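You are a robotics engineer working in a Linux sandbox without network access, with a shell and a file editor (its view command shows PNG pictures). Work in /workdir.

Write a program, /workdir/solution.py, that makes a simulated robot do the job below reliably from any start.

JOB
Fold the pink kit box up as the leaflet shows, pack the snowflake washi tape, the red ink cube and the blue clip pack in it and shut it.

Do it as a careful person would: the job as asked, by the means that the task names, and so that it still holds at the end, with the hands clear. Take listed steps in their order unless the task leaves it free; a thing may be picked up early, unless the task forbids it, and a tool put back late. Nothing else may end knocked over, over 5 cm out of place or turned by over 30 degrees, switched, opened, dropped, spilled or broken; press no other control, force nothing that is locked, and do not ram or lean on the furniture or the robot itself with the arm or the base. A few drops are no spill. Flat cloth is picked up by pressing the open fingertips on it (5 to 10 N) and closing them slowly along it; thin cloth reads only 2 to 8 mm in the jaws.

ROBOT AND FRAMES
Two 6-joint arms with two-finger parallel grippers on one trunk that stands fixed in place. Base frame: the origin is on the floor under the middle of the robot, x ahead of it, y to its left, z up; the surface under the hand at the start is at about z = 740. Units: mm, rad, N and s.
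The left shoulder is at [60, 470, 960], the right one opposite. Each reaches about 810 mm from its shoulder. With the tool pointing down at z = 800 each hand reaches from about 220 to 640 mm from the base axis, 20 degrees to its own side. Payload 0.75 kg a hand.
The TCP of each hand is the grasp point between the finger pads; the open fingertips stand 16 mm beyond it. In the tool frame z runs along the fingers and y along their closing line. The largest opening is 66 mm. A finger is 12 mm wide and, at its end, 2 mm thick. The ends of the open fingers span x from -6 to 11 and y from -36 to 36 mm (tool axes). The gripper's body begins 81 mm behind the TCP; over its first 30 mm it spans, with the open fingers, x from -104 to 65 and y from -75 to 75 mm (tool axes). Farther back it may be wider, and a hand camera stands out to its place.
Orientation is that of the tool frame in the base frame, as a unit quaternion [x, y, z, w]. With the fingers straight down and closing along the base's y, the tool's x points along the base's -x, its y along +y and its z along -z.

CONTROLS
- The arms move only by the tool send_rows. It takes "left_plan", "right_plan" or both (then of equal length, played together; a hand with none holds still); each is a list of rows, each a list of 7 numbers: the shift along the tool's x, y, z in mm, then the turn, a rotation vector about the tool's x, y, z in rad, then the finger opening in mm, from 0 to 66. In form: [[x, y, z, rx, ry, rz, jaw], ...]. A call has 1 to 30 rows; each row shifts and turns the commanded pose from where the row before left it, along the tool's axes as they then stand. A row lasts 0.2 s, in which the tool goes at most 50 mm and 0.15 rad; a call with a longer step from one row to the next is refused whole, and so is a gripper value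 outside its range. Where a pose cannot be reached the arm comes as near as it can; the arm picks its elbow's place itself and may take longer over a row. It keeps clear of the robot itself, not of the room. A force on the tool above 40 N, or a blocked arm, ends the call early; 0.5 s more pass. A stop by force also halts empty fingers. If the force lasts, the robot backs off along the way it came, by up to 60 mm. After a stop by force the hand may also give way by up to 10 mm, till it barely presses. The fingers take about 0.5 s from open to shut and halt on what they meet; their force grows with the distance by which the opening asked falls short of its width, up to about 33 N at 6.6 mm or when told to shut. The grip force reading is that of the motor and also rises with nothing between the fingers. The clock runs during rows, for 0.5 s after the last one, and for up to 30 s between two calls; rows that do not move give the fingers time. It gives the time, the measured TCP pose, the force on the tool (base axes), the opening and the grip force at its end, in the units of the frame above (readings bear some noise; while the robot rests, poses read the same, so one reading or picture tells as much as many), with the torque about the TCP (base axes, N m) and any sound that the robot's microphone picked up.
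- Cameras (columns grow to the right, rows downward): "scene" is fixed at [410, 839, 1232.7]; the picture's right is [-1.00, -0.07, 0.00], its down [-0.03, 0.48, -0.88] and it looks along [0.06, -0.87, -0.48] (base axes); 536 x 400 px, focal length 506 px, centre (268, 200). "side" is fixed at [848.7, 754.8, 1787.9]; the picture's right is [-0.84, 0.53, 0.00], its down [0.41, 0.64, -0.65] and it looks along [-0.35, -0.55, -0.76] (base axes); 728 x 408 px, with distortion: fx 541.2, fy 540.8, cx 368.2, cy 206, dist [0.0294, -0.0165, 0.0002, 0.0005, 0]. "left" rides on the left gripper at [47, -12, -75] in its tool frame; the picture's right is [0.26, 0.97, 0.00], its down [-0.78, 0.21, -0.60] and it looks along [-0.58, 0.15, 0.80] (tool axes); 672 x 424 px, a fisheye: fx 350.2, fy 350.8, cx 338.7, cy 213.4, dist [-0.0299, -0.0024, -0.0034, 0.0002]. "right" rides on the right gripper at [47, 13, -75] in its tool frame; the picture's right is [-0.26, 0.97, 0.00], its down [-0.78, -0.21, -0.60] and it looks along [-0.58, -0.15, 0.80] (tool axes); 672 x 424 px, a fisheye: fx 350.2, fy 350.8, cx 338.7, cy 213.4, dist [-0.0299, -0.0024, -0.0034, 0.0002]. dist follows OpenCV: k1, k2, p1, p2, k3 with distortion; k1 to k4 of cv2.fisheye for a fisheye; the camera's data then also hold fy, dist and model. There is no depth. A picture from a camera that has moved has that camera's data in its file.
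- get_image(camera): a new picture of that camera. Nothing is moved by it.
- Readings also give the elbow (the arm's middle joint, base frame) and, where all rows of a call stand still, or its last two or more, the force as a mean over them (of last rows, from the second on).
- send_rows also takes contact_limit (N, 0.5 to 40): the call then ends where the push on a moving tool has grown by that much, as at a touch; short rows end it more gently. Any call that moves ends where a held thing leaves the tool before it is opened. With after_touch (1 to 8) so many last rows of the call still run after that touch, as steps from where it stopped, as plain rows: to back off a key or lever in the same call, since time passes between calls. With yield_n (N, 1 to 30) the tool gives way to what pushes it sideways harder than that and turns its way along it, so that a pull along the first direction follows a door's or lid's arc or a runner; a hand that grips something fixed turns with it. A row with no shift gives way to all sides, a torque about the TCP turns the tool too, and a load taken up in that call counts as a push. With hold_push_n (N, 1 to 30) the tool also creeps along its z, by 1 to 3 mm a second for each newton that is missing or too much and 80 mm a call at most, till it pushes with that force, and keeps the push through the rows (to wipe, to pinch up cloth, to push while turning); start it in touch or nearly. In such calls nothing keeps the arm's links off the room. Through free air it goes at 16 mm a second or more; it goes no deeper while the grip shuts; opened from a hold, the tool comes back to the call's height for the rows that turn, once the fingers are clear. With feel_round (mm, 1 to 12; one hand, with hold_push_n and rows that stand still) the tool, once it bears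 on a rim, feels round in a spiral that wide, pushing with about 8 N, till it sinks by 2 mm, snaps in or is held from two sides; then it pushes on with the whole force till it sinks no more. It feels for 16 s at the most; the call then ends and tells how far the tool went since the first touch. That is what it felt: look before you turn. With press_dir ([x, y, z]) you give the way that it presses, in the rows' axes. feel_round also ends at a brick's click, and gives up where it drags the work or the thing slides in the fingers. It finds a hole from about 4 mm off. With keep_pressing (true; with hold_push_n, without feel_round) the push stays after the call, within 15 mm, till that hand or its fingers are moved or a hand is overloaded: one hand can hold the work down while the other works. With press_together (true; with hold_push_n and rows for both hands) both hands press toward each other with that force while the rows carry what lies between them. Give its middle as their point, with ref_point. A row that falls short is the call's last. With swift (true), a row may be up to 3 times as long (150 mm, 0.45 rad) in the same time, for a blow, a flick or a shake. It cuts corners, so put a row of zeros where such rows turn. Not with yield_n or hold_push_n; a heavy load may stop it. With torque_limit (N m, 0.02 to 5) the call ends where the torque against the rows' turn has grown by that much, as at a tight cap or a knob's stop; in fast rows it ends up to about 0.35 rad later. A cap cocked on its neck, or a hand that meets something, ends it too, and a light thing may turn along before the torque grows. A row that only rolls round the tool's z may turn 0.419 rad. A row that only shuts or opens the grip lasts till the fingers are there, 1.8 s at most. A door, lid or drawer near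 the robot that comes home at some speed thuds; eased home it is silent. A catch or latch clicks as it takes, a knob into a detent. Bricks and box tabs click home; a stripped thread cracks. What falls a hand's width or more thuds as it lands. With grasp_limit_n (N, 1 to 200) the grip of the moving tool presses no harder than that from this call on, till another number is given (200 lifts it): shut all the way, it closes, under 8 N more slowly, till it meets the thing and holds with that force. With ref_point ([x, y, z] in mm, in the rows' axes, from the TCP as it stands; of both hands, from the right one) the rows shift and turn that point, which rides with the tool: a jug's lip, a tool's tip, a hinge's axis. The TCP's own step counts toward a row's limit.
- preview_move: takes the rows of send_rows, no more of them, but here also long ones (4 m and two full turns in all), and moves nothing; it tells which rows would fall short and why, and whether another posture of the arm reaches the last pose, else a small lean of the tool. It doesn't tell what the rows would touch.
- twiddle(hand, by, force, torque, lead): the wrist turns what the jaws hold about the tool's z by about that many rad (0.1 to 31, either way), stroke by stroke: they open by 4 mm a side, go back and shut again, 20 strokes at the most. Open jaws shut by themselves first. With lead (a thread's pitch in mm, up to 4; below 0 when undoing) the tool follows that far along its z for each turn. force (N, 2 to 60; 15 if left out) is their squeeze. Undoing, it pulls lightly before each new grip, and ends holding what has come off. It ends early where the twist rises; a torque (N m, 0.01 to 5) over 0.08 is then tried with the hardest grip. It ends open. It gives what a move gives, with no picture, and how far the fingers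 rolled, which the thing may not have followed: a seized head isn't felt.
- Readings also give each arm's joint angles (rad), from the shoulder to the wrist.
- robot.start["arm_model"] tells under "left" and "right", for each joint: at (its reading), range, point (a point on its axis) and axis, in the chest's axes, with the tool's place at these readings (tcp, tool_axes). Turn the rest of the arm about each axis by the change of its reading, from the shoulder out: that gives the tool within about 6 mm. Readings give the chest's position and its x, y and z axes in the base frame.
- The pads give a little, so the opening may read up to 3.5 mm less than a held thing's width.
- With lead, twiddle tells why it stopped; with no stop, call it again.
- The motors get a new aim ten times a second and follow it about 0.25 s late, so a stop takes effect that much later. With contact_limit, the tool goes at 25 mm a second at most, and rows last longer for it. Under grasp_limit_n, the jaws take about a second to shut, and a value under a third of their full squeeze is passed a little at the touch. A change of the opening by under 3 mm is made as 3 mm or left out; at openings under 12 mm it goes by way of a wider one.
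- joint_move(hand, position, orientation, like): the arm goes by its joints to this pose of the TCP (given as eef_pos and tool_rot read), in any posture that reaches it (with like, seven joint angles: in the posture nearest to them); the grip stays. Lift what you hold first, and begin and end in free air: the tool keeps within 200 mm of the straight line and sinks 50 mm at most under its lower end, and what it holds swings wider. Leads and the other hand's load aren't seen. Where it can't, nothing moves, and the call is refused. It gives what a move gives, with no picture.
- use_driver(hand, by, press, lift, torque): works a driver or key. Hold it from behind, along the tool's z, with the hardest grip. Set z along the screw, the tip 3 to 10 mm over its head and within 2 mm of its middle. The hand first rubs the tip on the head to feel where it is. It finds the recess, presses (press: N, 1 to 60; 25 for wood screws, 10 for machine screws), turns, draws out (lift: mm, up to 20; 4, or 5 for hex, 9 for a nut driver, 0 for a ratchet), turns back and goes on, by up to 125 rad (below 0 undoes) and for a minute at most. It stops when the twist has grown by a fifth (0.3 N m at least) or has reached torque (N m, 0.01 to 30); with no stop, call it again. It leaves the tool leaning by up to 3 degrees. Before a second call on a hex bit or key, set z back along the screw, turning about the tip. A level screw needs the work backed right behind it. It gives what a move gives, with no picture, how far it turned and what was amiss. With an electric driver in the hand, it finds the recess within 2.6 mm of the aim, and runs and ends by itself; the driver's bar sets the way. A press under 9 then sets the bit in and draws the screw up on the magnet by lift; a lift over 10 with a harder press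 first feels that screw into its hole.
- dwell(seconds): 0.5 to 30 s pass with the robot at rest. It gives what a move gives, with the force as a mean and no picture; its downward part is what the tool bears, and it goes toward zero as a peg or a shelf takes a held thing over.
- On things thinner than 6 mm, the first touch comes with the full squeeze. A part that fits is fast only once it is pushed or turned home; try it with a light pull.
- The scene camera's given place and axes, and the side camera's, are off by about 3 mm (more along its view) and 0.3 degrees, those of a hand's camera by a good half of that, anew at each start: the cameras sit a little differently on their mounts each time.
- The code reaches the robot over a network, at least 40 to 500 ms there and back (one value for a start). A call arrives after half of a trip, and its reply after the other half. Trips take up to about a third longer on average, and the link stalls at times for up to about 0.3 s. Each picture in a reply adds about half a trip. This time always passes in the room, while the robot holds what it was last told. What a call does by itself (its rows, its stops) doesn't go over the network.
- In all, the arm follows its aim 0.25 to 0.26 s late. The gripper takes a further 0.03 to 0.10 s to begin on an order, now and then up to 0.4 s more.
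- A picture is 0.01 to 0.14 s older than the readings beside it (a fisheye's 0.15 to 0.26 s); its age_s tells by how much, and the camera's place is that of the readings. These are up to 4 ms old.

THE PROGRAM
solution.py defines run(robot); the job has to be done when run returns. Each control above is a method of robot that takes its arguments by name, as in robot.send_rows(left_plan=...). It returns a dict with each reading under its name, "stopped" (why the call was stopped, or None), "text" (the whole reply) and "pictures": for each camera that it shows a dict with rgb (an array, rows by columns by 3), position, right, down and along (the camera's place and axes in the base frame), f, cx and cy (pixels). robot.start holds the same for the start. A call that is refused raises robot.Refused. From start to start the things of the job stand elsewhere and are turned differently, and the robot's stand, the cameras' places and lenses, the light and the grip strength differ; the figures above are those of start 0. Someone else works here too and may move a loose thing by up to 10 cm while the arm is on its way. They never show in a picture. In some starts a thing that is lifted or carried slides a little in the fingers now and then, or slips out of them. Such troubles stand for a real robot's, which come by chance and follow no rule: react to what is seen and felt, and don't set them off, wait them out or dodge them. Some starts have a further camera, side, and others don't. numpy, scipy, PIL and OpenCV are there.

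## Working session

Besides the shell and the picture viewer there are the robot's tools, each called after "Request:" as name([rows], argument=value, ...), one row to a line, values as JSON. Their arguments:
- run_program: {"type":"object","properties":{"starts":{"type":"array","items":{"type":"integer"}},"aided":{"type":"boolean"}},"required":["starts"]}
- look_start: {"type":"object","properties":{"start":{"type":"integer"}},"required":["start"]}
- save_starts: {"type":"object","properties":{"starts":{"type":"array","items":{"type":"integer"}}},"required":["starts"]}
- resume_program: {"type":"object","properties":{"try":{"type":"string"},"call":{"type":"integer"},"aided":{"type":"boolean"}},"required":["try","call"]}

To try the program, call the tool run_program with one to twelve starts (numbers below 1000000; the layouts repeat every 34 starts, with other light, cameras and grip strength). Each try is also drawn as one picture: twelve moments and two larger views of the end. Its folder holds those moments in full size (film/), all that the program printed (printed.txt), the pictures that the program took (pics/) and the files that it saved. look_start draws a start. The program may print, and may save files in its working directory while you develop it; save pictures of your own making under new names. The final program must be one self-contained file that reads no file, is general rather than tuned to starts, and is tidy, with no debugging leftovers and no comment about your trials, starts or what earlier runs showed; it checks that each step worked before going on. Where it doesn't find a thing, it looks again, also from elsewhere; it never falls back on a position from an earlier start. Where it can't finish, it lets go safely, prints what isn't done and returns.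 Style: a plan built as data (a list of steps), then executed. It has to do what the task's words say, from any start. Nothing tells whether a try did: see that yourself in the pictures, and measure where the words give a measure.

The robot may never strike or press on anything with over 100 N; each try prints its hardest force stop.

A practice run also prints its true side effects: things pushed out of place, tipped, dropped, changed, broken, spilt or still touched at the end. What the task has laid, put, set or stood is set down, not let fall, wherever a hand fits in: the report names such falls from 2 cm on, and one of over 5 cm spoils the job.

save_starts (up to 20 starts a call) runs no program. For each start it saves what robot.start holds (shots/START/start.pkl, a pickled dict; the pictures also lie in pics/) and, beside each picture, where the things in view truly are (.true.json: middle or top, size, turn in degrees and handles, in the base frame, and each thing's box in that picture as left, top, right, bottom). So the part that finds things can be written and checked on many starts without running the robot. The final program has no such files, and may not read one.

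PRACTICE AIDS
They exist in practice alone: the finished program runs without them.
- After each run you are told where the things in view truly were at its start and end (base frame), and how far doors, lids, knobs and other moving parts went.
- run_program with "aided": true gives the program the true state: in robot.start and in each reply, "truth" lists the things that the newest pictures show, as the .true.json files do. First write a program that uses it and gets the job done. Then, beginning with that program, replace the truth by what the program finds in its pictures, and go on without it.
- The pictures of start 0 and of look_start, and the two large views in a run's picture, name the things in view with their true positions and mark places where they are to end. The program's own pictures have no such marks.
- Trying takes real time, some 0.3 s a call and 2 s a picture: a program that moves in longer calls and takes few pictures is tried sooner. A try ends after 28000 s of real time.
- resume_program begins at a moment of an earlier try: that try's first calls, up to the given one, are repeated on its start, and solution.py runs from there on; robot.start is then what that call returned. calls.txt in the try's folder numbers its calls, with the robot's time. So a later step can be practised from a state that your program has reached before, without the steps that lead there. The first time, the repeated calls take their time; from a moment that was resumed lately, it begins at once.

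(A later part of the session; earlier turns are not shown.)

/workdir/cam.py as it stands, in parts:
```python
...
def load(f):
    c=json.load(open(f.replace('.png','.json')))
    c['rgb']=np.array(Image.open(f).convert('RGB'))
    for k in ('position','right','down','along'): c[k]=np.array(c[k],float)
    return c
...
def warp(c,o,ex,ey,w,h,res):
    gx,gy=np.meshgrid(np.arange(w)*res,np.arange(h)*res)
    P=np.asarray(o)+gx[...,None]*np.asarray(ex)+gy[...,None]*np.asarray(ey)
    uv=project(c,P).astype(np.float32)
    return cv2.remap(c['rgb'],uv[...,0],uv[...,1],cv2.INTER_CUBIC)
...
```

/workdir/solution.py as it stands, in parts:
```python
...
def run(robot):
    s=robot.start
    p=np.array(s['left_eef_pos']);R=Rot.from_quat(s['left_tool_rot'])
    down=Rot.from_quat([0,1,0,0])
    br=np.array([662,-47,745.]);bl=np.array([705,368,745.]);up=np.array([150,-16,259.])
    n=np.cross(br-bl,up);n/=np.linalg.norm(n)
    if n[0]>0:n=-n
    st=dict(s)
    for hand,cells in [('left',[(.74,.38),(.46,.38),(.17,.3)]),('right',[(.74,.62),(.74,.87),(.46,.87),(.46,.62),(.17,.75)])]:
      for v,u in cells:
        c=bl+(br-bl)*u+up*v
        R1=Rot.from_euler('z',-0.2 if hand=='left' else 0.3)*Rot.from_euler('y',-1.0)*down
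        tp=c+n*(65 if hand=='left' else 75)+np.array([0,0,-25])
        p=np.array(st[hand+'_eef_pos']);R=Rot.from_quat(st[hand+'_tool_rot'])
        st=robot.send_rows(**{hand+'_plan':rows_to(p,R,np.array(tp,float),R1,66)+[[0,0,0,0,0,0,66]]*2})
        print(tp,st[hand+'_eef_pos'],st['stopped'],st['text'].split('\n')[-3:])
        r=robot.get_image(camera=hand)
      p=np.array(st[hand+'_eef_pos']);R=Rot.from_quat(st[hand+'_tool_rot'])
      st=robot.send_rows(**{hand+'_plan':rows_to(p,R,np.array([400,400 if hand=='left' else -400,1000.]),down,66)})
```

Request:
run_program(starts=[0], aided=true)

```text
start 0: the program ran to its end; ended at 28 s after 18 calls; force stops 0; side effects: none; picture: runs/005_start0/film.png
truly, at the start (base frame, mm): pink kit box middle [431.0, 146.0, 741.0], turned -51.0 degrees; snowflake washi tape middle [393.0, -103.0, 757.0], turned 31.0 degrees; pink kit box inside top [432.0, 147.0, 743.0], turned -51.0 degrees; red ink cube middle [421.0, -177.0, 757.0], turned -161.0 degrees; blue clip pack middle [424.0, -256.0, 757.0], turned -175.0 degrees; pink kit box front wall middle [360.0, 89.0, 741.0], turned to -0.0 degrees (shut 90.0, open 0.0); pink kit box wall top middle [339.0, 73.0, 741.0], turned to -0.0 degrees (shut 90.0, open 0.0); pink kit box inner wall middle [318.0, 56.0, 741.0], turned to 0.0 degrees (shut 90.0, open 0.0); pink kit box left front ear middle [296.0, 166.0, 741.0], turned to -0.0 degrees (shut 90.0, open 0.0); pink kit box left side middle [368.0, 224.0, 741.0], turned to -0.0 degrees (shut 90.0, open 0.0); pink kit box right front ear middle [421.0, 10.0, 741.0], turned to -0.0 degrees (shut 90.0, open 0.0); pink kit box right side middle [493.0, 67.0, 741.0], turned to -0.0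 degrees (shut 90.0, open 0.0); pink kit box back wall middle [501.0, 202.0, 741.0], turned to -0.0 degrees (shut 90.0, open 0.0); pink kit box left back ear middle [439.0, 280.0, 741.0], turned to 0.0 degrees (shut 90.0, open 0.0); goods board middle [413.0, -179.0, 744.0], turned -169.0 degrees; pink kit box right back ear middle [563.0, 123.0, 741.0], turned to 0.0 degrees (shut 90.0, open 0.0)
truly, at the end (base frame, mm): pink kit box middle [431.0, 146.0, 741.0], turned -51.0 degrees; snowflake washi tape middle [393.0, -103.0, 757.0], turned 31.0 degrees; pink kit box inside top [432.0, 147.0, 743.0], turned -51.0 degrees; red ink cube middle [421.0, -177.0, 757.0], turned -161.0 degrees; blue clip pack middle [424.0, -256.0, 757.0], turned -175.0 degrees; goods board middle [413.0, -179.0, 744.0], turned -169.0 degrees; pink kit box right front ear middle [421.0, 10.0, 741.0], turned to -0.0 degrees (shut 90.0, open 0.0); pink kit box left back ear middle [439.0, 280.0, 741.0], turned to 0.0 degrees (shut 90.0, open 0.0); pink kit box left lid wing middle [514.0, 327.0, 741.0], turned to 0.0 degrees (shut 90.0, open 0.0); pink kit box right side middle [493.0, 67.0, 741.0], turned to -0.0 degrees (shut 90.0, open 0.0); pink kit box left side middle [368.0, 224.0, 741.0], turned to -0.0 degrees (shut 90.0, open 0.0); pink kit box right back ear middle [563.0, 123.0, 741.0], turned to 0.0 degrees (shut 90.0, open 0.0); pink kit box back wall middle [501.0, 202.0, 741.0], turned to -0.0 degrees (shut 90.0, open 0.0); pink kit box lid middle [568.0, 255.0, 741.0], turned to -0.0 degrees (shut 90.0, open 0.0); pink kit box lid flap middle [631.0, 305.0, 741.0], turned to 0.0 degrees (shut 90.0, open 0.0); pink kit box left front ear middle [296.0, 166.0, 741.0],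 turned to -0.0 degrees (shut 90.0, open 0.0)
truly, parts that move: pink kit box front wall turns from 90 (shut) to 0 (open) degrees: -0 at the start, -0 to -0 on the way, -0 at the end; pink kit box wall top turns from 90 (shut) to 0 (open) degrees: -0 at the start, -0 to -0 on the way, -0 at the end; pink kit box inner wall turns from 90 (shut) to 0 (open) degrees: 0 at the start, 0 to 0 on the way, 0 at the end; pink kit box left front ear turns from 90 (shut) to 0 (open) degrees: -0 at the start, -0 to -0 on the way, -0 at the end; pink kit box left side turns from 90 (shut) to 0 (open) degrees: -0 at the start, -0 to -0 on the way, -0 at the end; pink kit box right front ear turns from 90 (shut) to 0 (open) degrees: -0 at the start, -0 to -0 on the way, -0 at the end; pink kit box right side turns from 90 (shut) to 0 (open) degrees: -0 at the start, -0 to -0 on the way, -0 at the end; pink kit box back wall turns from 90 (shut) to 0 (open) degrees: -0 at the start, -0 to -0 on the way, -0 at the end
[743.79148294 204.2487861  944.37389242] [742.0, 202.8, 938.9] None ["left joints allow a turn about the tool's z of: [3.491, -2.443]", 'chest position: [0.0, 0.1, 959.8]', 'chest axes: [[1.0, 0.0, 0.0], [0.0, 1.0, 0.0], [0.0, 0.0, 1.0]]']
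[701.79148294 208.7287861  871.85389242] [704.2, 212.6, 859.5] None ["left joints allow a turn about the tool's z of: [4.363, -1.745]", 'chest position: [0.0, 0.1, 959.8]', 'chest axes: [[1.0, 0.0, 0.0], [0.0, 1.0, 0.0], [0.0, 0.0, 1.0]]']
[661.73148294 246.5687861  796.74389242] [659.8, 238.4, 799.3] None ["left joints allow a turn about the tool's z of: [5.585, -0.524]", 'chest position: [0.0, 0.1, 959.8]', 'chest axes: [[1.0, 0.0, 0.0], [0.0, 1.0, 0.0], [0.0, 0.0, 1.0]]']
[724.87632647 105.53936858 949.40679894] [527.2, -19.0, 996.7] None ["right joints allow a turn about the tool's z of: [2.269, -3.665]", 'chest position: [0.0, 0.1, 959.8]', 'chest axes: [[1.0, 0.0, 0.0], [0.0, 1.0, 0.0], [0.0, 0.0, 1.0]]']
[714.12632647   1.78936858 949.40679894] [535.2, -18.5, 996.1] None ["right joints allow a turn about the tool's z of: [2.269, -3.665]", 'chest position: [0.0, 0.1, 959.8]', 'chest axes: [[1.0, 0.0, 0.0], [0.0, 1.0, 0.0], [0.0, 0.0, 1.0]]']
[672.12632647   6.26936858 876.88679894] [621.2, -4.6, 911.1] None ["right joints allow a turn about the tool's z of: [2.443, -3.665]", 'chest position: [0.0, 0.1, 959.8]', 'chest axes: [[1.0, 0.0, 0.0], [0.0, 1.0, 0.0], [0.0, 0.0, 1.0]]']
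[682.87632647 110.01936858 876.88679894] [620.8, -5.0, 901.4] None ["right joints allow a turn about the tool's z of: [2.269, -3.665]", 'chest position: [0.0, 0.1, 959.8]', 'chest axes: [[1.0, 0.0, 0.0], [0.0, 1.0, 0.0], [0.0, 0.0, 1.0]]']
[633.78632647  60.70936858 801.77679894] [627.0, -2.3, 915.8] None ["right joints allow a turn about the tool's z of: [2.269, -3.665]", 'chest position: [0.0, 0.1, 959.8]', 'chest axes: [[1.0, 0.0, 0.0], [0.0, 1.0, 0.0], [0.0, 0.0, 1.0]]']
```

```bash
cd /workdir; python3 - <<'E'
from cam import *
import glob
d=sorted(glob.glob('runs/*'))[-1]
fs=[f for f in sorted(glob.glob(d+'/pics/*.png')) if '/000' not in f]
W=Image.new('RGB',(400*4,400*2))
for i,f in enumerate(fs):
    im=Image.open(f).rotate(195 if 'left' in f else 165,Image.BICUBIC,center=(338,213)).crop((200,60,480,340)).resize((400,400),Image.LANCZOS)
    j=i
    W.paste(im,((j%4)*400,(j//4)*400))
W.save('v/a.png')
E
```

```text
(no output)
```

View /workdir/v/a.png

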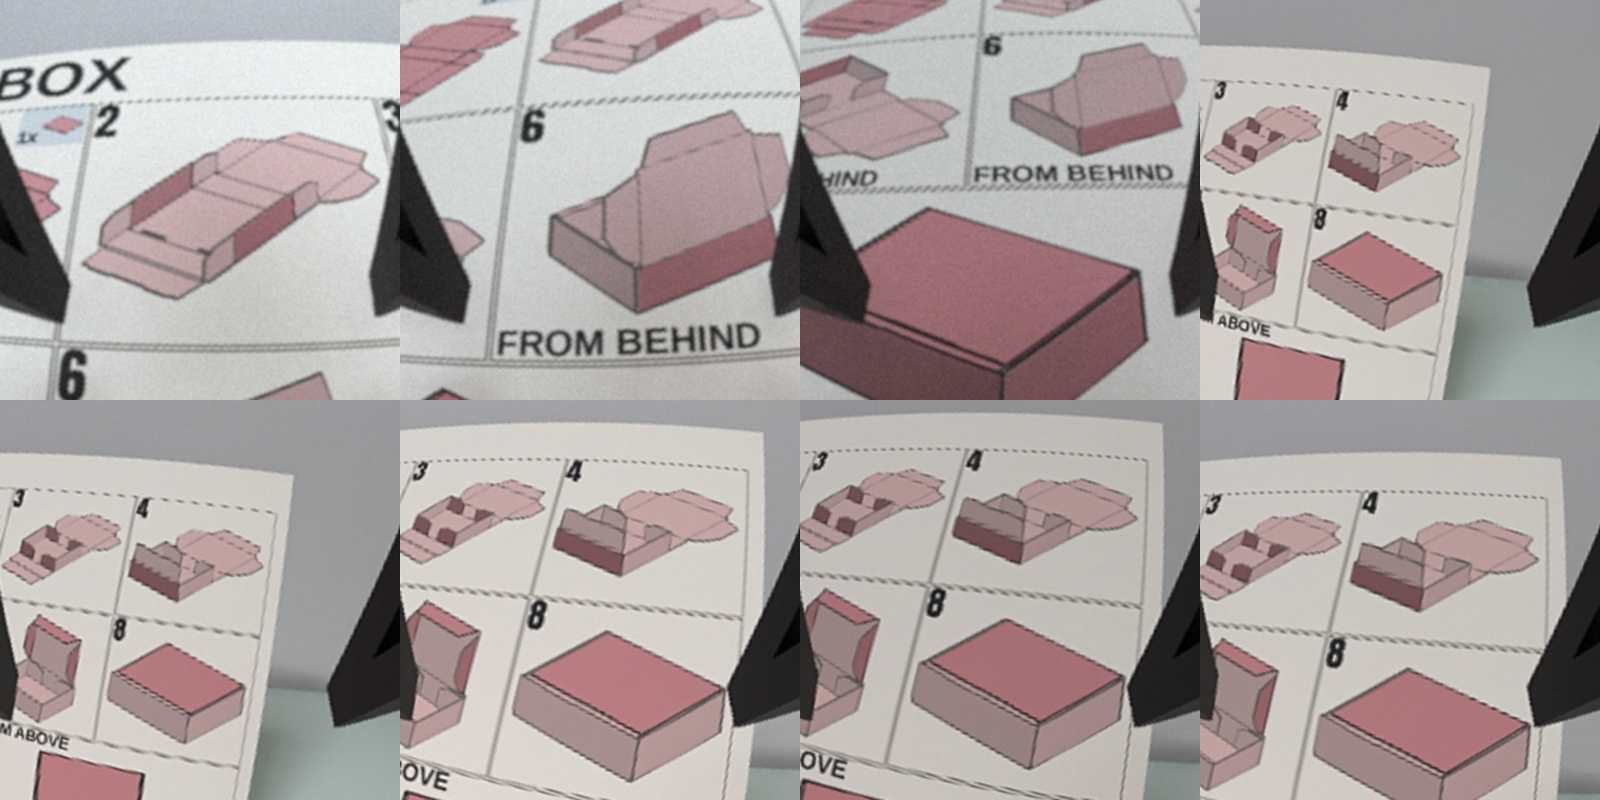

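```bash
cd /workdir; python3 - <<'E'
from cam import *
import glob,collections
acc=collections.defaultdict(list)
poses={}
for s in range(34):
    th={}
    for f in glob.glob(f'/workdir/shots/{s}/pics/*.true.json'):
        for t in json.load(open(f))['things']: th[t['name']]=t
    b=th['pink kit box'];c=np.array(b['centre'][:2]);a=np.radians(b['yaw'])
    R=np.array([[np.cos(a),np.sin(a)],[-np.sin(a),np.cos(a)]])
    poses[s]=[*c,a]
    for n,t in th.items():
        if 'pivot' in t:
            acc[n].append(np.r_[R@(np.array(t['centre'][:2])-c),R@(np.array(t['pivot'][:2])-c),R@np.array(t['axis'][:2]),(R@(np.array(t['handles'][0][:2])-c) if 'handles' in t else [0,0])])
    if 'box leaflet' in th: print(s,b['centre'],b['yaw'],th['box leaflet']['centre'],th['box leaflet']['size'],th['box leaflet']['yaw'],th['box leaflet']['tilt'])
np.set_printoptions(precision=1,suppress=True)
for n,v in acc.items(): print(n,len(v),np.mean(v,0),np.std(v,0)[:4])
json.dump(poses,open('poses.json','w'))
# averaged top view
res=.5;W,H=640,1000
ims=[]
for s in range(34):
    x,y,a=poses[s];ex=np.array([np.cos(a),np.sin(a),0]);ey=np.array([-np.sin(a),np.cos(a),0])
    for cn in ['side','scene']:
        c=load(f'shots/{s}/pics/000_{cn}.png')
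        o=np.array([x,y,743])-160*ex+310*ey
        im=warp(c,o,ex,-ey,W,H,res).astype(np.float32)
        ims.append(im)
def pk(im): return cv2.GaussianBlur(((im[...,0]-im[...,1])/(im.sum(-1)+30)).astype(np.float32),(0,0),2)
ref=np.median(np.array(ims),0)
for it in range(2):
    out=[]
    for im in ims:
        M=np.eye(2,3,dtype=np.float32)
        try: cc,M=cv2.findTransformECC(np.clip(pk(ref),-.03,.1),np.clip(pk(im),-.03,.1),M,cv2.MOTION_EUCLIDEAN,(3,30,1e-4))
        except: continue
        if cc>.93: out.append(cv2.warpAffine(im,M,(W,H),flags=cv2.INTER_LINEAR+cv2.WARP_INVERSE_MAP))
    print(len(out));ref=np.mean(out,0)
np.save('ref.npy',ref)
im=np.clip((ref-ref.mean())*1.6+150,0,255).astype(np.uint8)
im=cv2.resize(im,None,fx=1.5,fy=1.5,interpolation=cv2.INTER_CUBIC)
for x in range(-140,160,20):
    cv2.line(im,(int((x+160)*3),0),(int((x+160)*3),12),(0,0,0));cv2.putText(im,str(x),(int((x+160)*3)-12,26),0,.4,(0,0,0))
for y in range(-180,310,20):
    cv2.line(im,(0,int((310-y)*3)),(12,int((310-y)*3)),(0,0,0));cv2.putText(im,str(y),(14,int((310-y)*3)+4),0,.4,(0,0,0))
Image.fromarray(im).save('v/a.png')
E
```

```text
pink kit box front wall 34 [ -0.1 -90.2  -0.  -66.6  -1.    0.    0.    0. ] [0.5 0.4 0.5 0.4]
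pink kit box wall top 31 [   0.1 -117.2    0.  -113.6   -1.     0.     0.     0. ] [0.6 0.4 0.7 0.4]
pink kit box inner wall 29 [   0.1 -143.6    0.  -120.3   -1.     0.     0.  -158.6] [0.7 0.4 0.6 0.4]
pink kit box left front ear 32 [-100.   -92.3 -100.7  -63.1   -1.     0.   -90.4 -115.1] [0.6 0.6 0.5 0.7]
pink kit box left side 34 [-100.3   -0.   -76.4   -0.     0.     1.     0.     0. ] [0.3 0.6 0.5 0.6]
pink kit box right front ear 27 [ 100.   -92.4  100.8  -63.2   -1.     0.    95.8 -115.3] [0.6 0.6 0.4 0.7]
pink kit box right side 32 [100.3  -0.1  76.6  -0.   -0.   -1.    0.    0. ] [0.4 0.6 0.4 0.6]
pink kit box back wall 34 [ 0.1 90.3  0.1 66.5  1.  -0.   0.   0. ] [0.6 0.5 0.6 0.4]
pink kit box left back ear 32 [ -99.8   89.8 -100.7   63.3    1.    -0.   -90.3  109.8] [0.6 0.6 0.5 0.6]
pink kit box right back ear 28 [100.1  89.6 100.8  63.1   1.   -0.   95.7 109.6] [0.7 0.8 0.5 0.7]
pink kit box right lid wing 6 [ 89.3 177.9  72.  175.2  -0.   -1.  103.  188.9] [0.6 0.8 0.5 0.6]
pink kit box left lid wing 13 [ -89.4  178.2  -71.9  175.4    0.     1.  -102.9  189. ] [1.  0.6 0.9 0.4]
pink kit box lid 9 [ -0.1 175.1   0.1 113.4   1.   -0.    0.    0. ] [1.  0.4 0.7 0.4]
pink kit box lid flap 3 [  0.4 255.5   0.1 236.2   1.   -0.    0.2 267.4] [0.9 0.5 0.7 0.3]
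56
57
```

View /workdir/v/a.png

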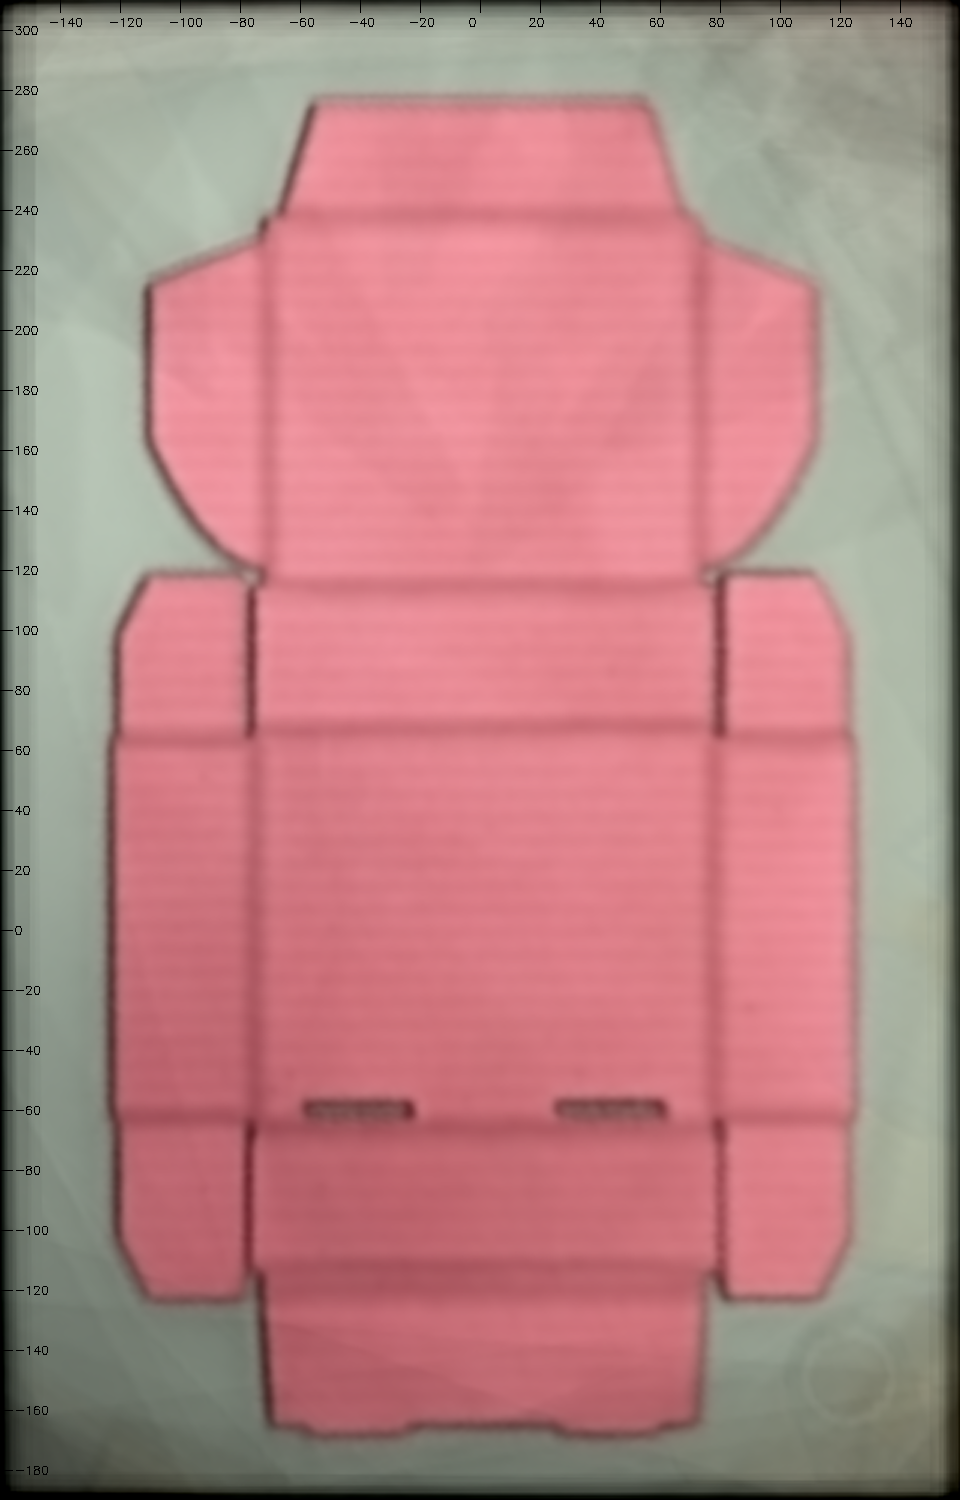

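```bash
cd /workdir
cat > kin.py <<'E'
import numpy as np
from scipy.spatial.transform import Rotation as Rot

UPPER, UPPER_BEND, FORE, HAND = 305.8, 0.1962, 300.0, 199.8
SHOULDER = {"left": np.array([60.0, 470.0, 960.0]), "right": np.array([60.0, -470.0, 960.0])}
MIRROR = {"left": -1.0, "right": 1.0}
JOINT_LO = np.array([-3.054, -1.815, 0.035, -3.054, -1.832, -3.054])
JOINT_HI = np.array([3.054, 1.221, 3.106, 3.054, 2.199, 3.054])


def rx(a):
    c, s = np.cos(a), np.sin(a)
    return np.array([[1, 0, 0], [0, c, -s], [0, s, c]])


def ry(a):
    c, s = np.cos(a), np.sin(a)
    return np.array([[c, 0, s], [0, 1, 0], [-s, 0, c]])


def rz(a):
    c, s = np.cos(a), np.sin(a)
    return np.array([[c, -s, 0], [s, c, 0], [0, 0, 1]])


def forward(hand, q):
    m = MIRROR[hand]
    base = rz(m * q[0])
    elbow = SHOULDER[hand] + base @ ry(q[1] + UPPER_BEND)[:, 2] * UPPER
    fore = base @ ry(q[1] + q[2])
    R = fore @ rz(m * q[3]) @ ry(q[4]) @ rz(m * q[5])
    return elbow + fore[:, 2] * FORE + R[:, 2] * HAND, R


def inverse(hand, p, R):
    m = MIRROR[hand]
    w = p - R[:, 2] * HAND - SHOULDER[hand]
    az, r, d = np.arctan2(w[1], w[0]), np.hypot(w[0], w[1]), np.linalg.norm(w)
    c = (d * d - UPPER ** 2 - FORE ** 2) / (2 * UPPER * FORE)
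    if c > 1:
        return None
    bend = np.arccos(c)
    q2 = np.arctan2(r, w[2]) - np.arctan2(FORE * np.sin(bend), UPPER + FORE * c) - UPPER_BEND
    q3 = bend + UPPER_BEND
    M = (rz(az) @ ry(q2 + q3)).T @ R
    return np.array([m * az, q2, q3, m * np.arctan2(M[1, 2], M[0, 2]), np.arccos(np.clip(M[2, 2], -1, 1)),
                     m * np.arctan2(M[2, 1], -M[2, 0])])
E
python3 - <<'E'
from kin import *
import pickle
np.set_printoptions(precision=3,suppress=True)
for s in range(4):
    d=pickle.load(open(f'shots/{s}/start.pkl','rb'))
    for h in ('left','right'):
        q=np.delete(d[h+'_joint angles'],2);p,R=forward(h,q)
        Rm=Rot.from_quat(d[h+'_tool_rot']).as_matrix()
        print(p-d[h+'_eef_pos'],Rot.from_matrix(R.T@Rm).as_rotvec(),inverse(h,np.array(d[h+'_eef_pos']),Rm)-q)
q=np.array([0.616, 0.895, 0.796, 0.291, 1.873, 0.641]);p,R=forward('left',q);print(p,Rot.from_matrix(R).as_quat())
E
cat > exp1.py <<'E'
import pickle
class Arm:
    def __init__(s,hand,st):
        s.h=hand;s.p=np.array(st[hand+'_eef_pos']);s.R=Rot.from_quat(st[hand+'_tool_rot']).as_matrix();s.jaw=66
    def rows(s,p1,R1,jaw=None,step=30,turn=.12,n=None):
        if jaw is not None:s.jaw=jaw
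        p1=np.array(p1,float);rv=Rot.from_matrix(s.R.T@R1).as_rotvec()
        n=n or int(max(1,np.ceil(np.linalg.norm(p1-s.p)/step),np.ceil(np.linalg.norm(rv)/turn)))
        rows=[];R=s.R
        for i in range(n):
            rows.append(list(R.T@(p1-s.p)/n)+list(rv/n)+[s.jaw]);R=R@Rot.from_rotvec(rv/n).as_matrix()
        s.p=p1;s.R=R1
        return rows
DOWN=ry(np.pi)
def run(robot):
    A={h:Arm(h,robot.start) for h in('left','right')}
    log=[]
    def go(h,p,R,jaw=None,**k):
        rows=A[h].rows(p,R,jaw,**k)+[[0,0,0,0,0,0,A[h].jaw]]
        while rows:
            r=robot.send_rows(**{h+'_plan':rows[:30]});rows=rows[30:]
        r.pop('pictures');log.append((h,A[h].p.copy(),A[h].R.copy(),r));return r
    # hand shape: left hand stands near the scene camera
    for i,(a,j) in enumerate([(0,66),(np.pi/2,66),(np.pi/2,0),(-np.pi/2,0),(0,0)]):
        go('left',[420,590,1030],rz(a)@DOWN,j);robot.dwell(seconds=.5)
        robot.get_image(camera='scene')
        if i in(1,2): robot.get_image(camera='left')
    rng=np.random.default_rng(0)
    for h,c,az in[('left',[400,150,860],-.7),('right',[380,-60,860],.9)]:
        for k in range(6):
            R=rz(az+rng.uniform(-.4,.4))@ry(-rng.uniform(.3,.9))@DOWN@rz(rng.uniform(-1,1))
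            p=np.array(c)+rng.uniform(-1,1,3)*[60,60,30]
            go(h,p,R)
            for j in range(8):
                go(h,p+rng.normal(0,[2,4,12,12][j%4],3),R)
        go(h,[300,350*(1 if h=='left' else -1),1000],DOWN)
    pickle.dump(log,open('log.pkl','wb'))
E
cat kin.py exp1.py > solution.py
```

```text
[ 0.128  0.405 -0.098] [-0.    -0.002  0.001] [ 0.001  0.    -0.001 -0.001 -0.     0.   ]
[-0.403  0.031 -0.434] [-0.002 -0.002 -0.   ] [-0.001 -0.001 -0.    -0.001 -0.002 -0.001]
[-0.035  0.173 -0.949] [ 0.003 -0.003 -0.001] [ 0.001 -0.003  0.003 -0.001 -0.004  0.002]
[-0.4   -0.333  0.238] [-0.003 -0.002 -0.   ] [-0.001  0.     0.001  0.002 -0.003 -0.001]
[-0.268  0.027  0.593] [-0.002 -0.001 -0.001] [ 0.     0.001 -0.    -0.002 -0.     0.001]
[-0.06   0.161 -0.027] [-0.001  0.001  0.   ] [-0.001  0.    -0.     0.001  0.    -0.001]
[-0.293 -0.157 -0.385] [ 0.    -0.002 -0.001] [-0.    -0.001 -0.    -0.001 -0.     0.001]
[-0.116  0.188  0.338] [ 0.002 -0.001 -0.001] [ 0.     0.001  0.    -0.002  0.    -0.   ]
[426.837 143.27  890.851] [ 0.001  0.968  0.005 -0.253]
```

Request:
run_program(starts=[0], aided=true)

```text
start 0: the program ran to its end; ended at 189 s after 127 calls; force stops 0; side effects: none; picture: runs/006_start0/film.png
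truly, at the start (base frame, mm): pink kit box middle [431.0, 146.0, 741.0], turned -51.0 degrees; snowflake washi tape middle [393.0, -103.0, 757.0], turned 31.0 degrees; pink kit box inside top [432.0, 147.0, 743.0], turned -51.0 degrees; red ink cube middle [421.0, -177.0, 757.0], turned -161.0 degrees; blue clip pack middle [424.0, -256.0, 757.0], turned -175.0 degrees; pink kit box front wall middle [360.0, 89.0, 741.0], turned to -0.0 degrees (shut 90.0, open 0.0); pink kit box wall top middle [339.0, 73.0, 741.0], turned to -0.0 degrees (shut 90.0, open 0.0); pink kit box inner wall middle [318.0, 56.0, 741.0], turned to 0.0 degrees (shut 90.0, open 0.0); pink kit box left front ear middle [296.0, 166.0, 741.0], turned to -0.0 degrees (shut 90.0, open 0.0); pink kit box left side middle [368.0, 224.0, 741.0], turned to -0.0 degrees (shut 90.0, open 0.0); pink kit box right front ear middle [421.0, 10.0, 741.0], turned to -0.0 degrees (shut 90.0, open 0.0); pink kit box right side middle [493.0, 67.0, 741.0], turned to -0.0 degrees (shut 90.0, open 0.0); pink kit box back wall middle [501.0, 202.0, 741.0], turned to -0.0 degrees (shut 90.0, open 0.0); pink kit box left back ear middle [439.0, 280.0, 741.0], turned to 0.0 degrees (shut 90.0, open 0.0); goods board middle [413.0, -179.0, 744.0], turned -169.0 degrees; pink kit box right back ear middle [563.0, 123.0, 741.0], turned to 0.0 degrees (shut 90.0, open 0.0)
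truly, at the end (base frame, mm): pink kit box middle [431.0, 146.0, 741.0], turned -51.0 degrees; snowflake washi tape middle [393.0, -103.0, 757.0], turned 31.0 degrees; pink kit box inside top [432.0, 147.0, 743.0], turned -51.0 degrees; red ink cube middle [421.0, -177.0, 757.0], turned -161.0 degrees; blue clip pack middle [424.0, -256.0, 757.0], turned -175.0 degrees; pink kit box left side middle [368.0, 224.0, 741.0], turned to -0.0 degrees (shut 90.0, open 0.0); pink kit box front wall middle [360.0, 89.0, 741.0], turned to -0.0 degrees (shut 90.0, open 0.0); pink kit box left front ear middle [296.0, 166.0, 741.0], turned to -0.0 degrees (shut 90.0, open 0.0); pink kit box back wall middle [501.0, 202.0, 741.0], turned to -0.0 degrees (shut 90.0, open 0.0); pink kit box wall top middle [339.0, 73.0, 741.0], turned to -0.0 degrees (shut 90.0, open 0.0); pink kit box left back ear middle [439.0, 280.0, 741.0], turned to 0.0 degrees (shut 90.0, open 0.0); pink kit box inner wall middle [318.0, 56.0, 741.0], turned to 0.0 degrees (shut 90.0, open 0.0); pink kit box right side middle [493.0, 67.0, 741.0], turned to -0.0 degrees (shut 90.0, open 0.0); pink kit box right front ear middle [421.0, 10.0, 741.0], turned to -0.0 degrees (shut 90.0, open 0.0); pink kit box right back ear middle [563.0, 123.0, 741.0], turned to 0.0 degrees (shut 90.0, open 0.0); pink kit box lid middle [568.0, 255.0, 741.0], turned to -0.0 degrees (shut 90.0, open 0.0)
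truly, parts that move: pink kit box front wall turns from 90 (shut) to 0 (open) degrees: -0 at the start, -0 to -0 on the way, -0 at the end; pink kit box wall top turns from 90 (shut) to 0 (open) degrees: -0 at the start, -0 to -0 on the way, -0 at the end; pink kit box inner wall turns from 90 (shut) to 0 (open) degrees: 0 at the start, 0 to 0 on the way, 0 at the end; pink kit box left front ear turns from 90 (shut) to 0 (open) degrees: -0 at the start, -0 to -0 on the way, -0 at the end; pink kit box left side turns from 90 (shut) to 0 (open) degrees: -0 at the start, -0 to -0 on the way, -0 at the end; pink kit box right front ear turns from 90 (shut) to 0 (open) degrees: -0 at the start, -0 to -0 on the way, -0 at the end; pink kit box right side turns from 90 (shut) to 0 (open) degrees: -0 at the start, -0 to -0 on the way, -0 at the end; pink kit box back wall turns from 90 (shut) to 0 (open) degrees: -0 at the start, -0 to -0 on the way, -0 at the end
```

```bash
cd /workdir; ls runs/006*/ runs/006*/pics; python3 - <<'E'
from cam import *
import glob
d=sorted(glob.glob('runs/*'))[-1]
fs=[f for f in sorted(glob.glob(d+'/pics/*.png')) if '/000' not in f]
W=Image.new('RGB',(536*3,400*3))
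for j,f in enumerate(fs):
    im=np.array(Image.open(f)).astype(float);im=Image.fromarray((255*(im/255)**.55).astype(np.uint8))
    W.paste(im.crop((im.width//2-268,0,im.width//2+268,400)),((j%3)*536,(j//3)*400))
W.save('v/a.png')
E
```

```text
runs/006_start0/:
calls.txt
film
film.png
log.pkl
pics
printed.txt
solution.py

runs/006_start0/pics:
000_left.json
000_left.png
000_right.json
000_right.png
000_scene.json
000_scene.png
000_side.json
000_side.png
004_scene.json
004_scene.png
008_scene.json
008_scene.png
009_left.json
009_left.png
012_scene.json
012_scene.png
013_left.json
013_left.png
017_scene.json
017_scene.png
021_scene.json
021_scene.png
```

View /workdir/v/a.png

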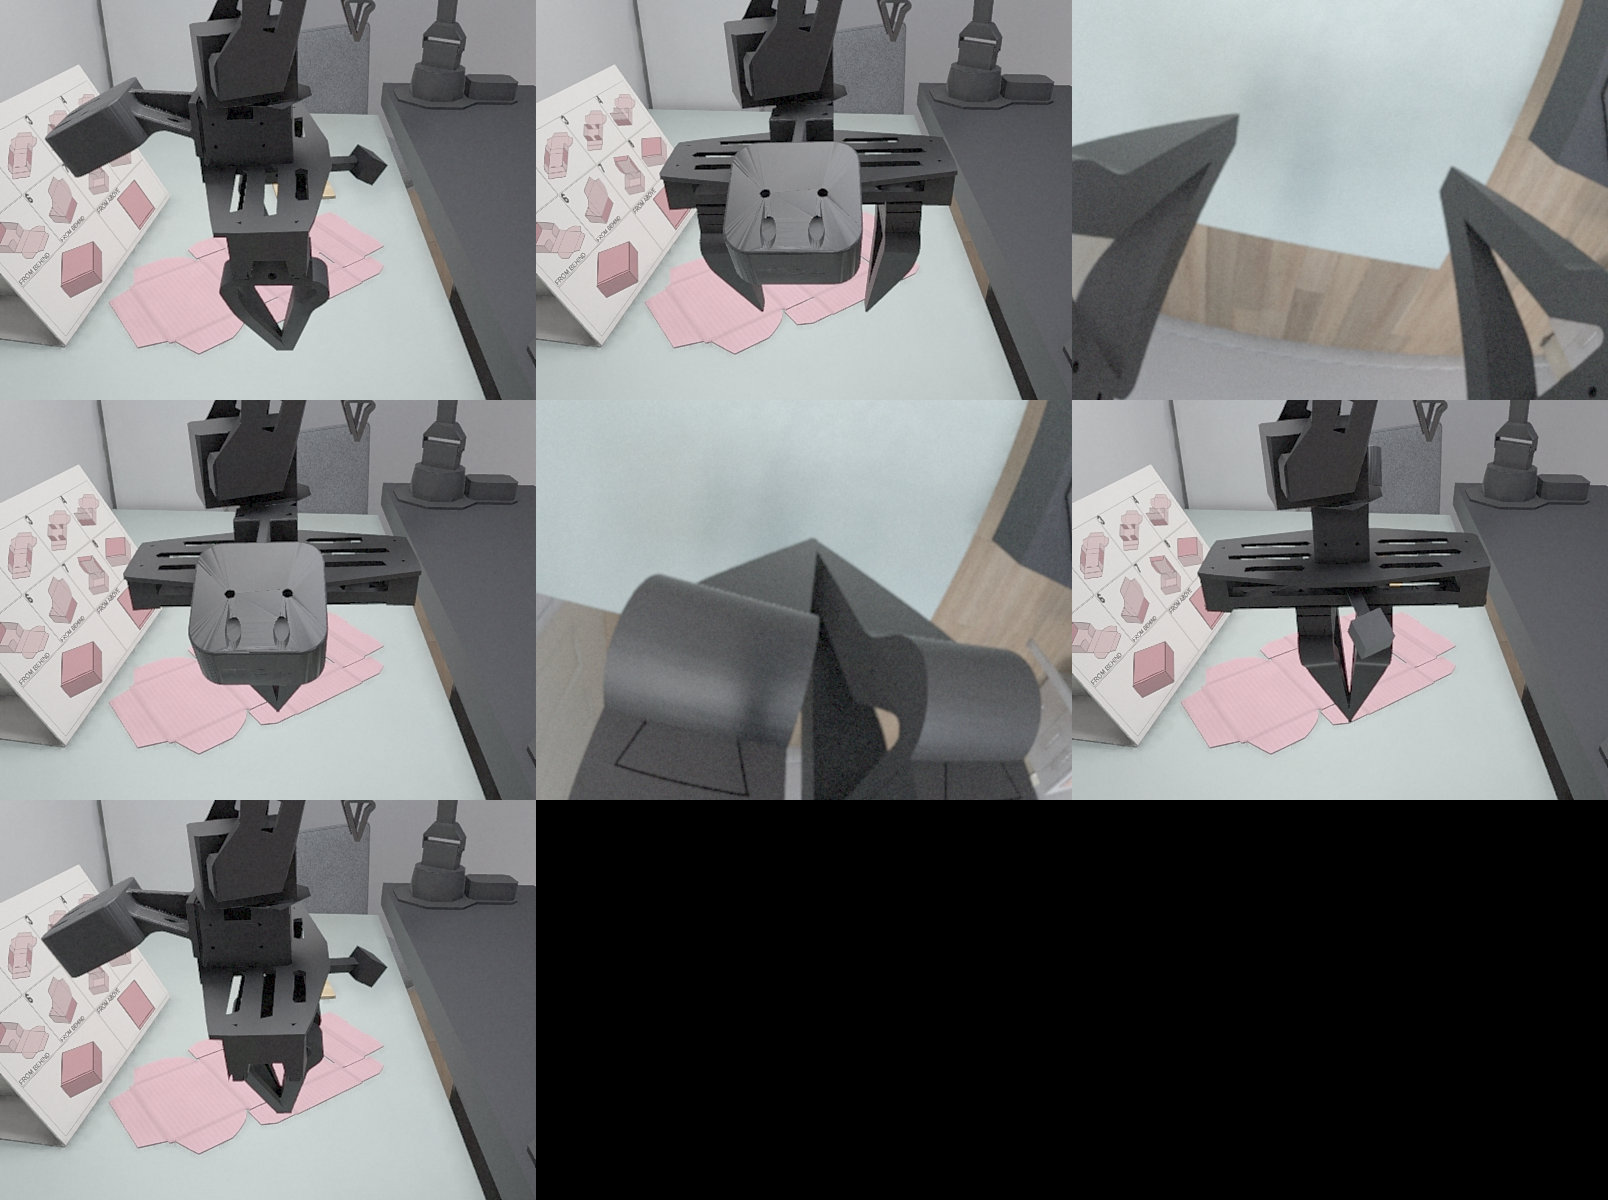

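```bash
cd /workdir; python3 - <<'E'
from cam import *
from kin import *
import pickle
log=pickle.load(open('runs/006_start0/log.pkl','rb'))
np.set_printoptions(precision=1,suppress=True,linewidth=200)
out=[]
for i,f,ax,off in [(0,'004',0,(0,35,0)),(1,'008',1,(0,0,0)),(3,'017',1,(0,0,0)),(4,'021',0,(0,0,0))]:
    r=log[i][3];p=np.array(r['left_eef_pos']);R=Rot.from_quat(r['left_tool_rot']).as_matrix()
    c=load(f'runs/006_start0/pics/{f}_scene.png');c['rgb']=(255*(c['rgb']/255)**.5).astype(np.uint8)
    res=.4
    im=warp(c,p+R@off-110*R[:,ax]-170*R[:,2],R[:,ax],R[:,2],500,500,res).copy()
    for v in range(-100,91,20):
        x=int((v+110)/res);cv2.line(im,(x,0),(x,500),(0,200,200),1);cv2.putText(im,str(v),(x+1,495),0,.4,(0,0,0))
    for v in range(-160,30,20):
        y=int((v+170)/res);cv2.line(im,(0,y),(500,y),(0,200,200),1);cv2.putText(im,str(v),(0,y-2),0,.4,(0,0,0))
    out.append(im)
Image.fromarray(np.vstack([np.hstack(out[:2]),np.hstack(out[2:])])).save('v/a.png')
prev=None
for h,p,R,r in log[5:24]+log[60:79]:
    qc=inverse(h,p,R);qm=np.delete(r[h+'_joint angles'],2)
    if prev is not None: print(h[0],'dq',(qc-prev)*1000,'err',(qc-qm)*1000,'pos',np.array(r[h+'_eef_pos'])-p,r[h+'_wrist_force'])
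    prev=qc
E
```

```text
l dq [-10.3   4.2   0.5   7.1  -6.5 -15.1] err [-8.6  8.3 -5.7 -5.9 -0.9  2.5] pos [-3.4 -1.   1.9] [-1.5, 0.8, 0.6]
l dq [ 27.8  -8.6   4.8 -23.7   9.3  45.8] err [  6.1  -0.3   1.1 -10.6   3.4  11.3] pos [1.2 0.4 0.5] [0.7, 0.2, -0.3]
l dq [  58.7   -2.4   70.7 -103.1  -50.5  155.6] err [  2.8  -2.7   8.7 -12.7  -5.1  14.9] pos [ 1.7 -0.9  0.7] [2.1, -1.4, -0.7]
l dq [ -41.1   13.4  -68.3   79.2   41.6 -116.6] err [-11.3  10.7  -5.6  -3.6  -0.6  -1.7] pos [-4.3 -2.2  2.2] [-1.5, 2.3, 0.4]
l dq [-41.5  -8.8  -3.5  45.5   3.1 -79.7] err [-9.8  2.  -5.1 -8.   0.5  2.6] pos [-4.2 -1.7 -0.7] [-0.8, 0.1, -0.9]
l dq [ -0.8  14.6 -26.9   7.2  11.8  -8.6] err [-10.6   9.5  -6.   -5.8   0.3   1. ] pos [-4.2 -1.7  2.1] [-1.3, 1.3, -0.5]
l dq [-20.5  26.    8.9   1.2 -37.7 -15.8] err [ -6.1   9.5   2.9 -10.7  -2.4   7.2] pos [-1.8 -3.2  4. ] [-0.8, 0.8, 1.0]
l dq [ 66.3 -52.8  21.9 -44.4  43.3  96.1] err [  6.2 -15.3   7.8  -4.1   5.9   2.3] pos [ 3.  -0.8 -3.3] [1.7, -1.9, -0.5]
l dq [-124.2  299.4 -256.6  -30.5 -122.6 -228. ] err [ -5.    6.1  -9.7 -17.6   0.4   4.3] pos [-4.7 -0.2 -0.3] [-1.7, 1.6, 1.2]
l dq [ 2.8 -5.4  2.2 -1.   3.7  3. ] err [ -2.2   0.7  -6.5 -19.6   0.1  11.3] pos [-3.  -0.4 -1.4] [-0.2, 1.4, -0.1]
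l dq [ -3.9  11.8 -39.9  28.5  25.9 -33.1] err [ -4.1   7.5  -9.5 -21.1   1.9  15.2] pos [-4.2 -0.8  0.1] [-3.2, 1.9, 0.8]
l dq [-44.8   0.9  11.   51.5 -20.6 -85.7] err [ -3.9   3.5   1.5 -21.7  -2.7  12.5] pos [-1.9 -2.8  1.7] [-0.7, 0.6, 0.8]
l dq [ 18.4 -95.3  69.   -7.7  28.9  20.8] err [  7.6 -16.8   7.6 -26.3   1.2  25.3] pos [ 2.   1.  -5.6] [2.7, -1.8, -0.8]
l dq [ 16.   88.4 -46.4 -52.5 -37.1  67.1] err [  4.6   4.6  -5.8 -24.8  -2.8  18.4] pos [-1.1  2.3 -0. ] [-1.5, 2.2, 0.5]
l dq [ 20.1 -15.   17.1 -29.3   2.7  45.1] err [  5.7 -11.4   8.3 -26.1  -0.1  23.5] pos [ 2.2 -0.2 -2.5] [1.6, -1.0, -1.5]
l dq [ 10.6 -32.9  44.  -25.1  -7.8  34. ] err [  9.3 -18.3  12.3 -28.2  -1.9  28.5] pos [ 2.8  1.  -5.8] [2.4, -1.2, -1.4]
l dq [  -7.8  104.  -120.6   26.4   13.7  -33.5] err [  3.5   6.7  -7.3 -26.7   0.8  21. ] pos [-1.9  1.1  0.9] [-2.9, 1.6, 1.1]
l dq [  10.2  -57.7  -70.5  330.7  214.5 -411.4] err [  6.7 -16.   -9.8  -6.    2.3   1.6] pos [ -1.2   5.  -10.5] [-0.2, -0.2, -1.5]
r dq [  185.6   105.9   -16.    294.6  -391.2 -1830.5] err [-5.7  5.9  4.2  9.6 -3.  -5.8] pos [-2.1  2.8  4.3] [-0.6, -1.6, 1.8]
r dq [  5.6   3.   -8.4 -29.6   4.   33.6] err [-0.1  5.9 -2.2 13.9 -8.  -9.2] pos [-1.1 -1.3  1.2] [-1.9, -1.7, 0.0]
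r dq [ -12.6  -10.7   45.1  119.   -29.6 -128.6] err [ -6.7  -4.8  13.   42.9 -11.6 -45.8] pos [-1.9  3.4  0.3] [0.3, 2.2, -0.3]
r dq [-18.9  32.7 -67.6  -8.2  37.7  -4. ] err [ -8.6   4.   -0.6  37.7  -6.9 -42.8] pos [-3.7  1.3  0.8] [-2.3, -2.9, 1.7]
r dq [ -33.7  -11.9   37.5  175.7  -11.3 -200.2] err [ -7.3  -8.   13.9  44.4 -11.2 -48.9] pos [-1.5  3.7 -1.2] [1.1, 0.6, -0.4]
r dq [  63.1   -9.2   -7.9 -265.5   -4.1  310. ] err [  1.8 -17.2   5.   18.  -10.3 -12.9] pos [-0.1 -1.8 -8.8] [1.5, 1.5, -1.8]
r dq [ -7.4 -26.8  29.8  33.8  -1.2 -39.1] err [ -5.7 -18.    7.8  32.8  -9.4 -34. ] pos [-2.4  1.1 -7.9] [1.4, 3.2, -1.5]
r dq [-22.6  21.4 -34.2  55.6  18.  -71. ] err [ -5.3   3.4  -5.4  28.5  -6.4 -32. ] pos [-4.  -0.4 -0.6] [-2.3, -0.6, -0.2]
r dq [  50.   -66.5   55.  -191.8    0.3  226.6] err [  0.7 -18.1   9.6  20.6  -6.1 -18.4] pos [ 1.2 -0.2 -7.1] [1.4, 2.5, -0.7]
r dq [ -92.4   77.6 -100.  -676.7  -60.7 1371.2] err [ -4.7   7.5  -6.4 -23.1  -5.8  24.8] pos [-3.8 -0.1  0.5] [-1.3, -3.0, 1.1]
r dq [ -1.6   1.1   5.3 -17.3  -6.2  16.5] err [ -4.3   4.6  -1.1 -31.4  -9.   34.3] pos [-2.3  0.6  1.4] [-1.6, -1.3, 0.9]
r dq [ -20.7   34.5  -36.   125.6   -5.9 -138.9] err [ -6.    4.1  -4.1 -13.9 -12.9  10.4] pos [-3.9  0.3 -0.2] [-1.9, -2.3, 1.1]
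r dq [  48.2  -19.5   26.9 -288.8   13.2  320.1] err [  0.2 -15.4  15.8 -35.7  -8.6  37.5] pos [ 1.9  1.7 -3.8] [1.1, 2.0, -1.6]
r dq [ -37.5   39.7  -89.3  345.6   29.4 -371. ] err [ -2.3   2.3  -1.5 -11.1  -7.2  10.5] pos [-1.8 -0.3 -0.5] [-2.1, -1.9, -0.2]
r dq [  10.3  -58.7  104.1 -192.   -38.2  199.8] err [  8.  -23.3  16.6 -53.1 -12.4  56.2] pos [ 4.7 -2.1 -9.2] [3.1, 2.4, -1.1]
r dq [ 18.9  -9.1 -16.1   5.3  29.4   6. ] err [  8.  -23.4   0.6 -32.7  -7.   34.2] pos [  1.5  -4.7 -14.8] [0.6, 0.7, -1.4]
r dq [ -10.7    4.5  110.4 -908.6  -79.8  905.4] err [  -2.7  -15.9   13.  -246.3   -4.8  244.6] pos [-0.6  1.6 -6.4] [1.1, 2.4, -1.0]
r dq [ -43.4  -54.4   65.  -234.3  -32.4  205.1] err [  -1.1  -19.3   12.  -344.7   -0.2  345.7] pos [ 0.2  1.2 -7.2] [2.3, 2.5, -1.5]
r dq [ 192.9    7.3  -11.7 1340.8  109.6 -436.6] err [  5.8  -7.   -6.8 -34.9  -9.6  38.1] pos [ 0.2 -5.4 -6.8] [-0.9, -1.2, -0.7]
```

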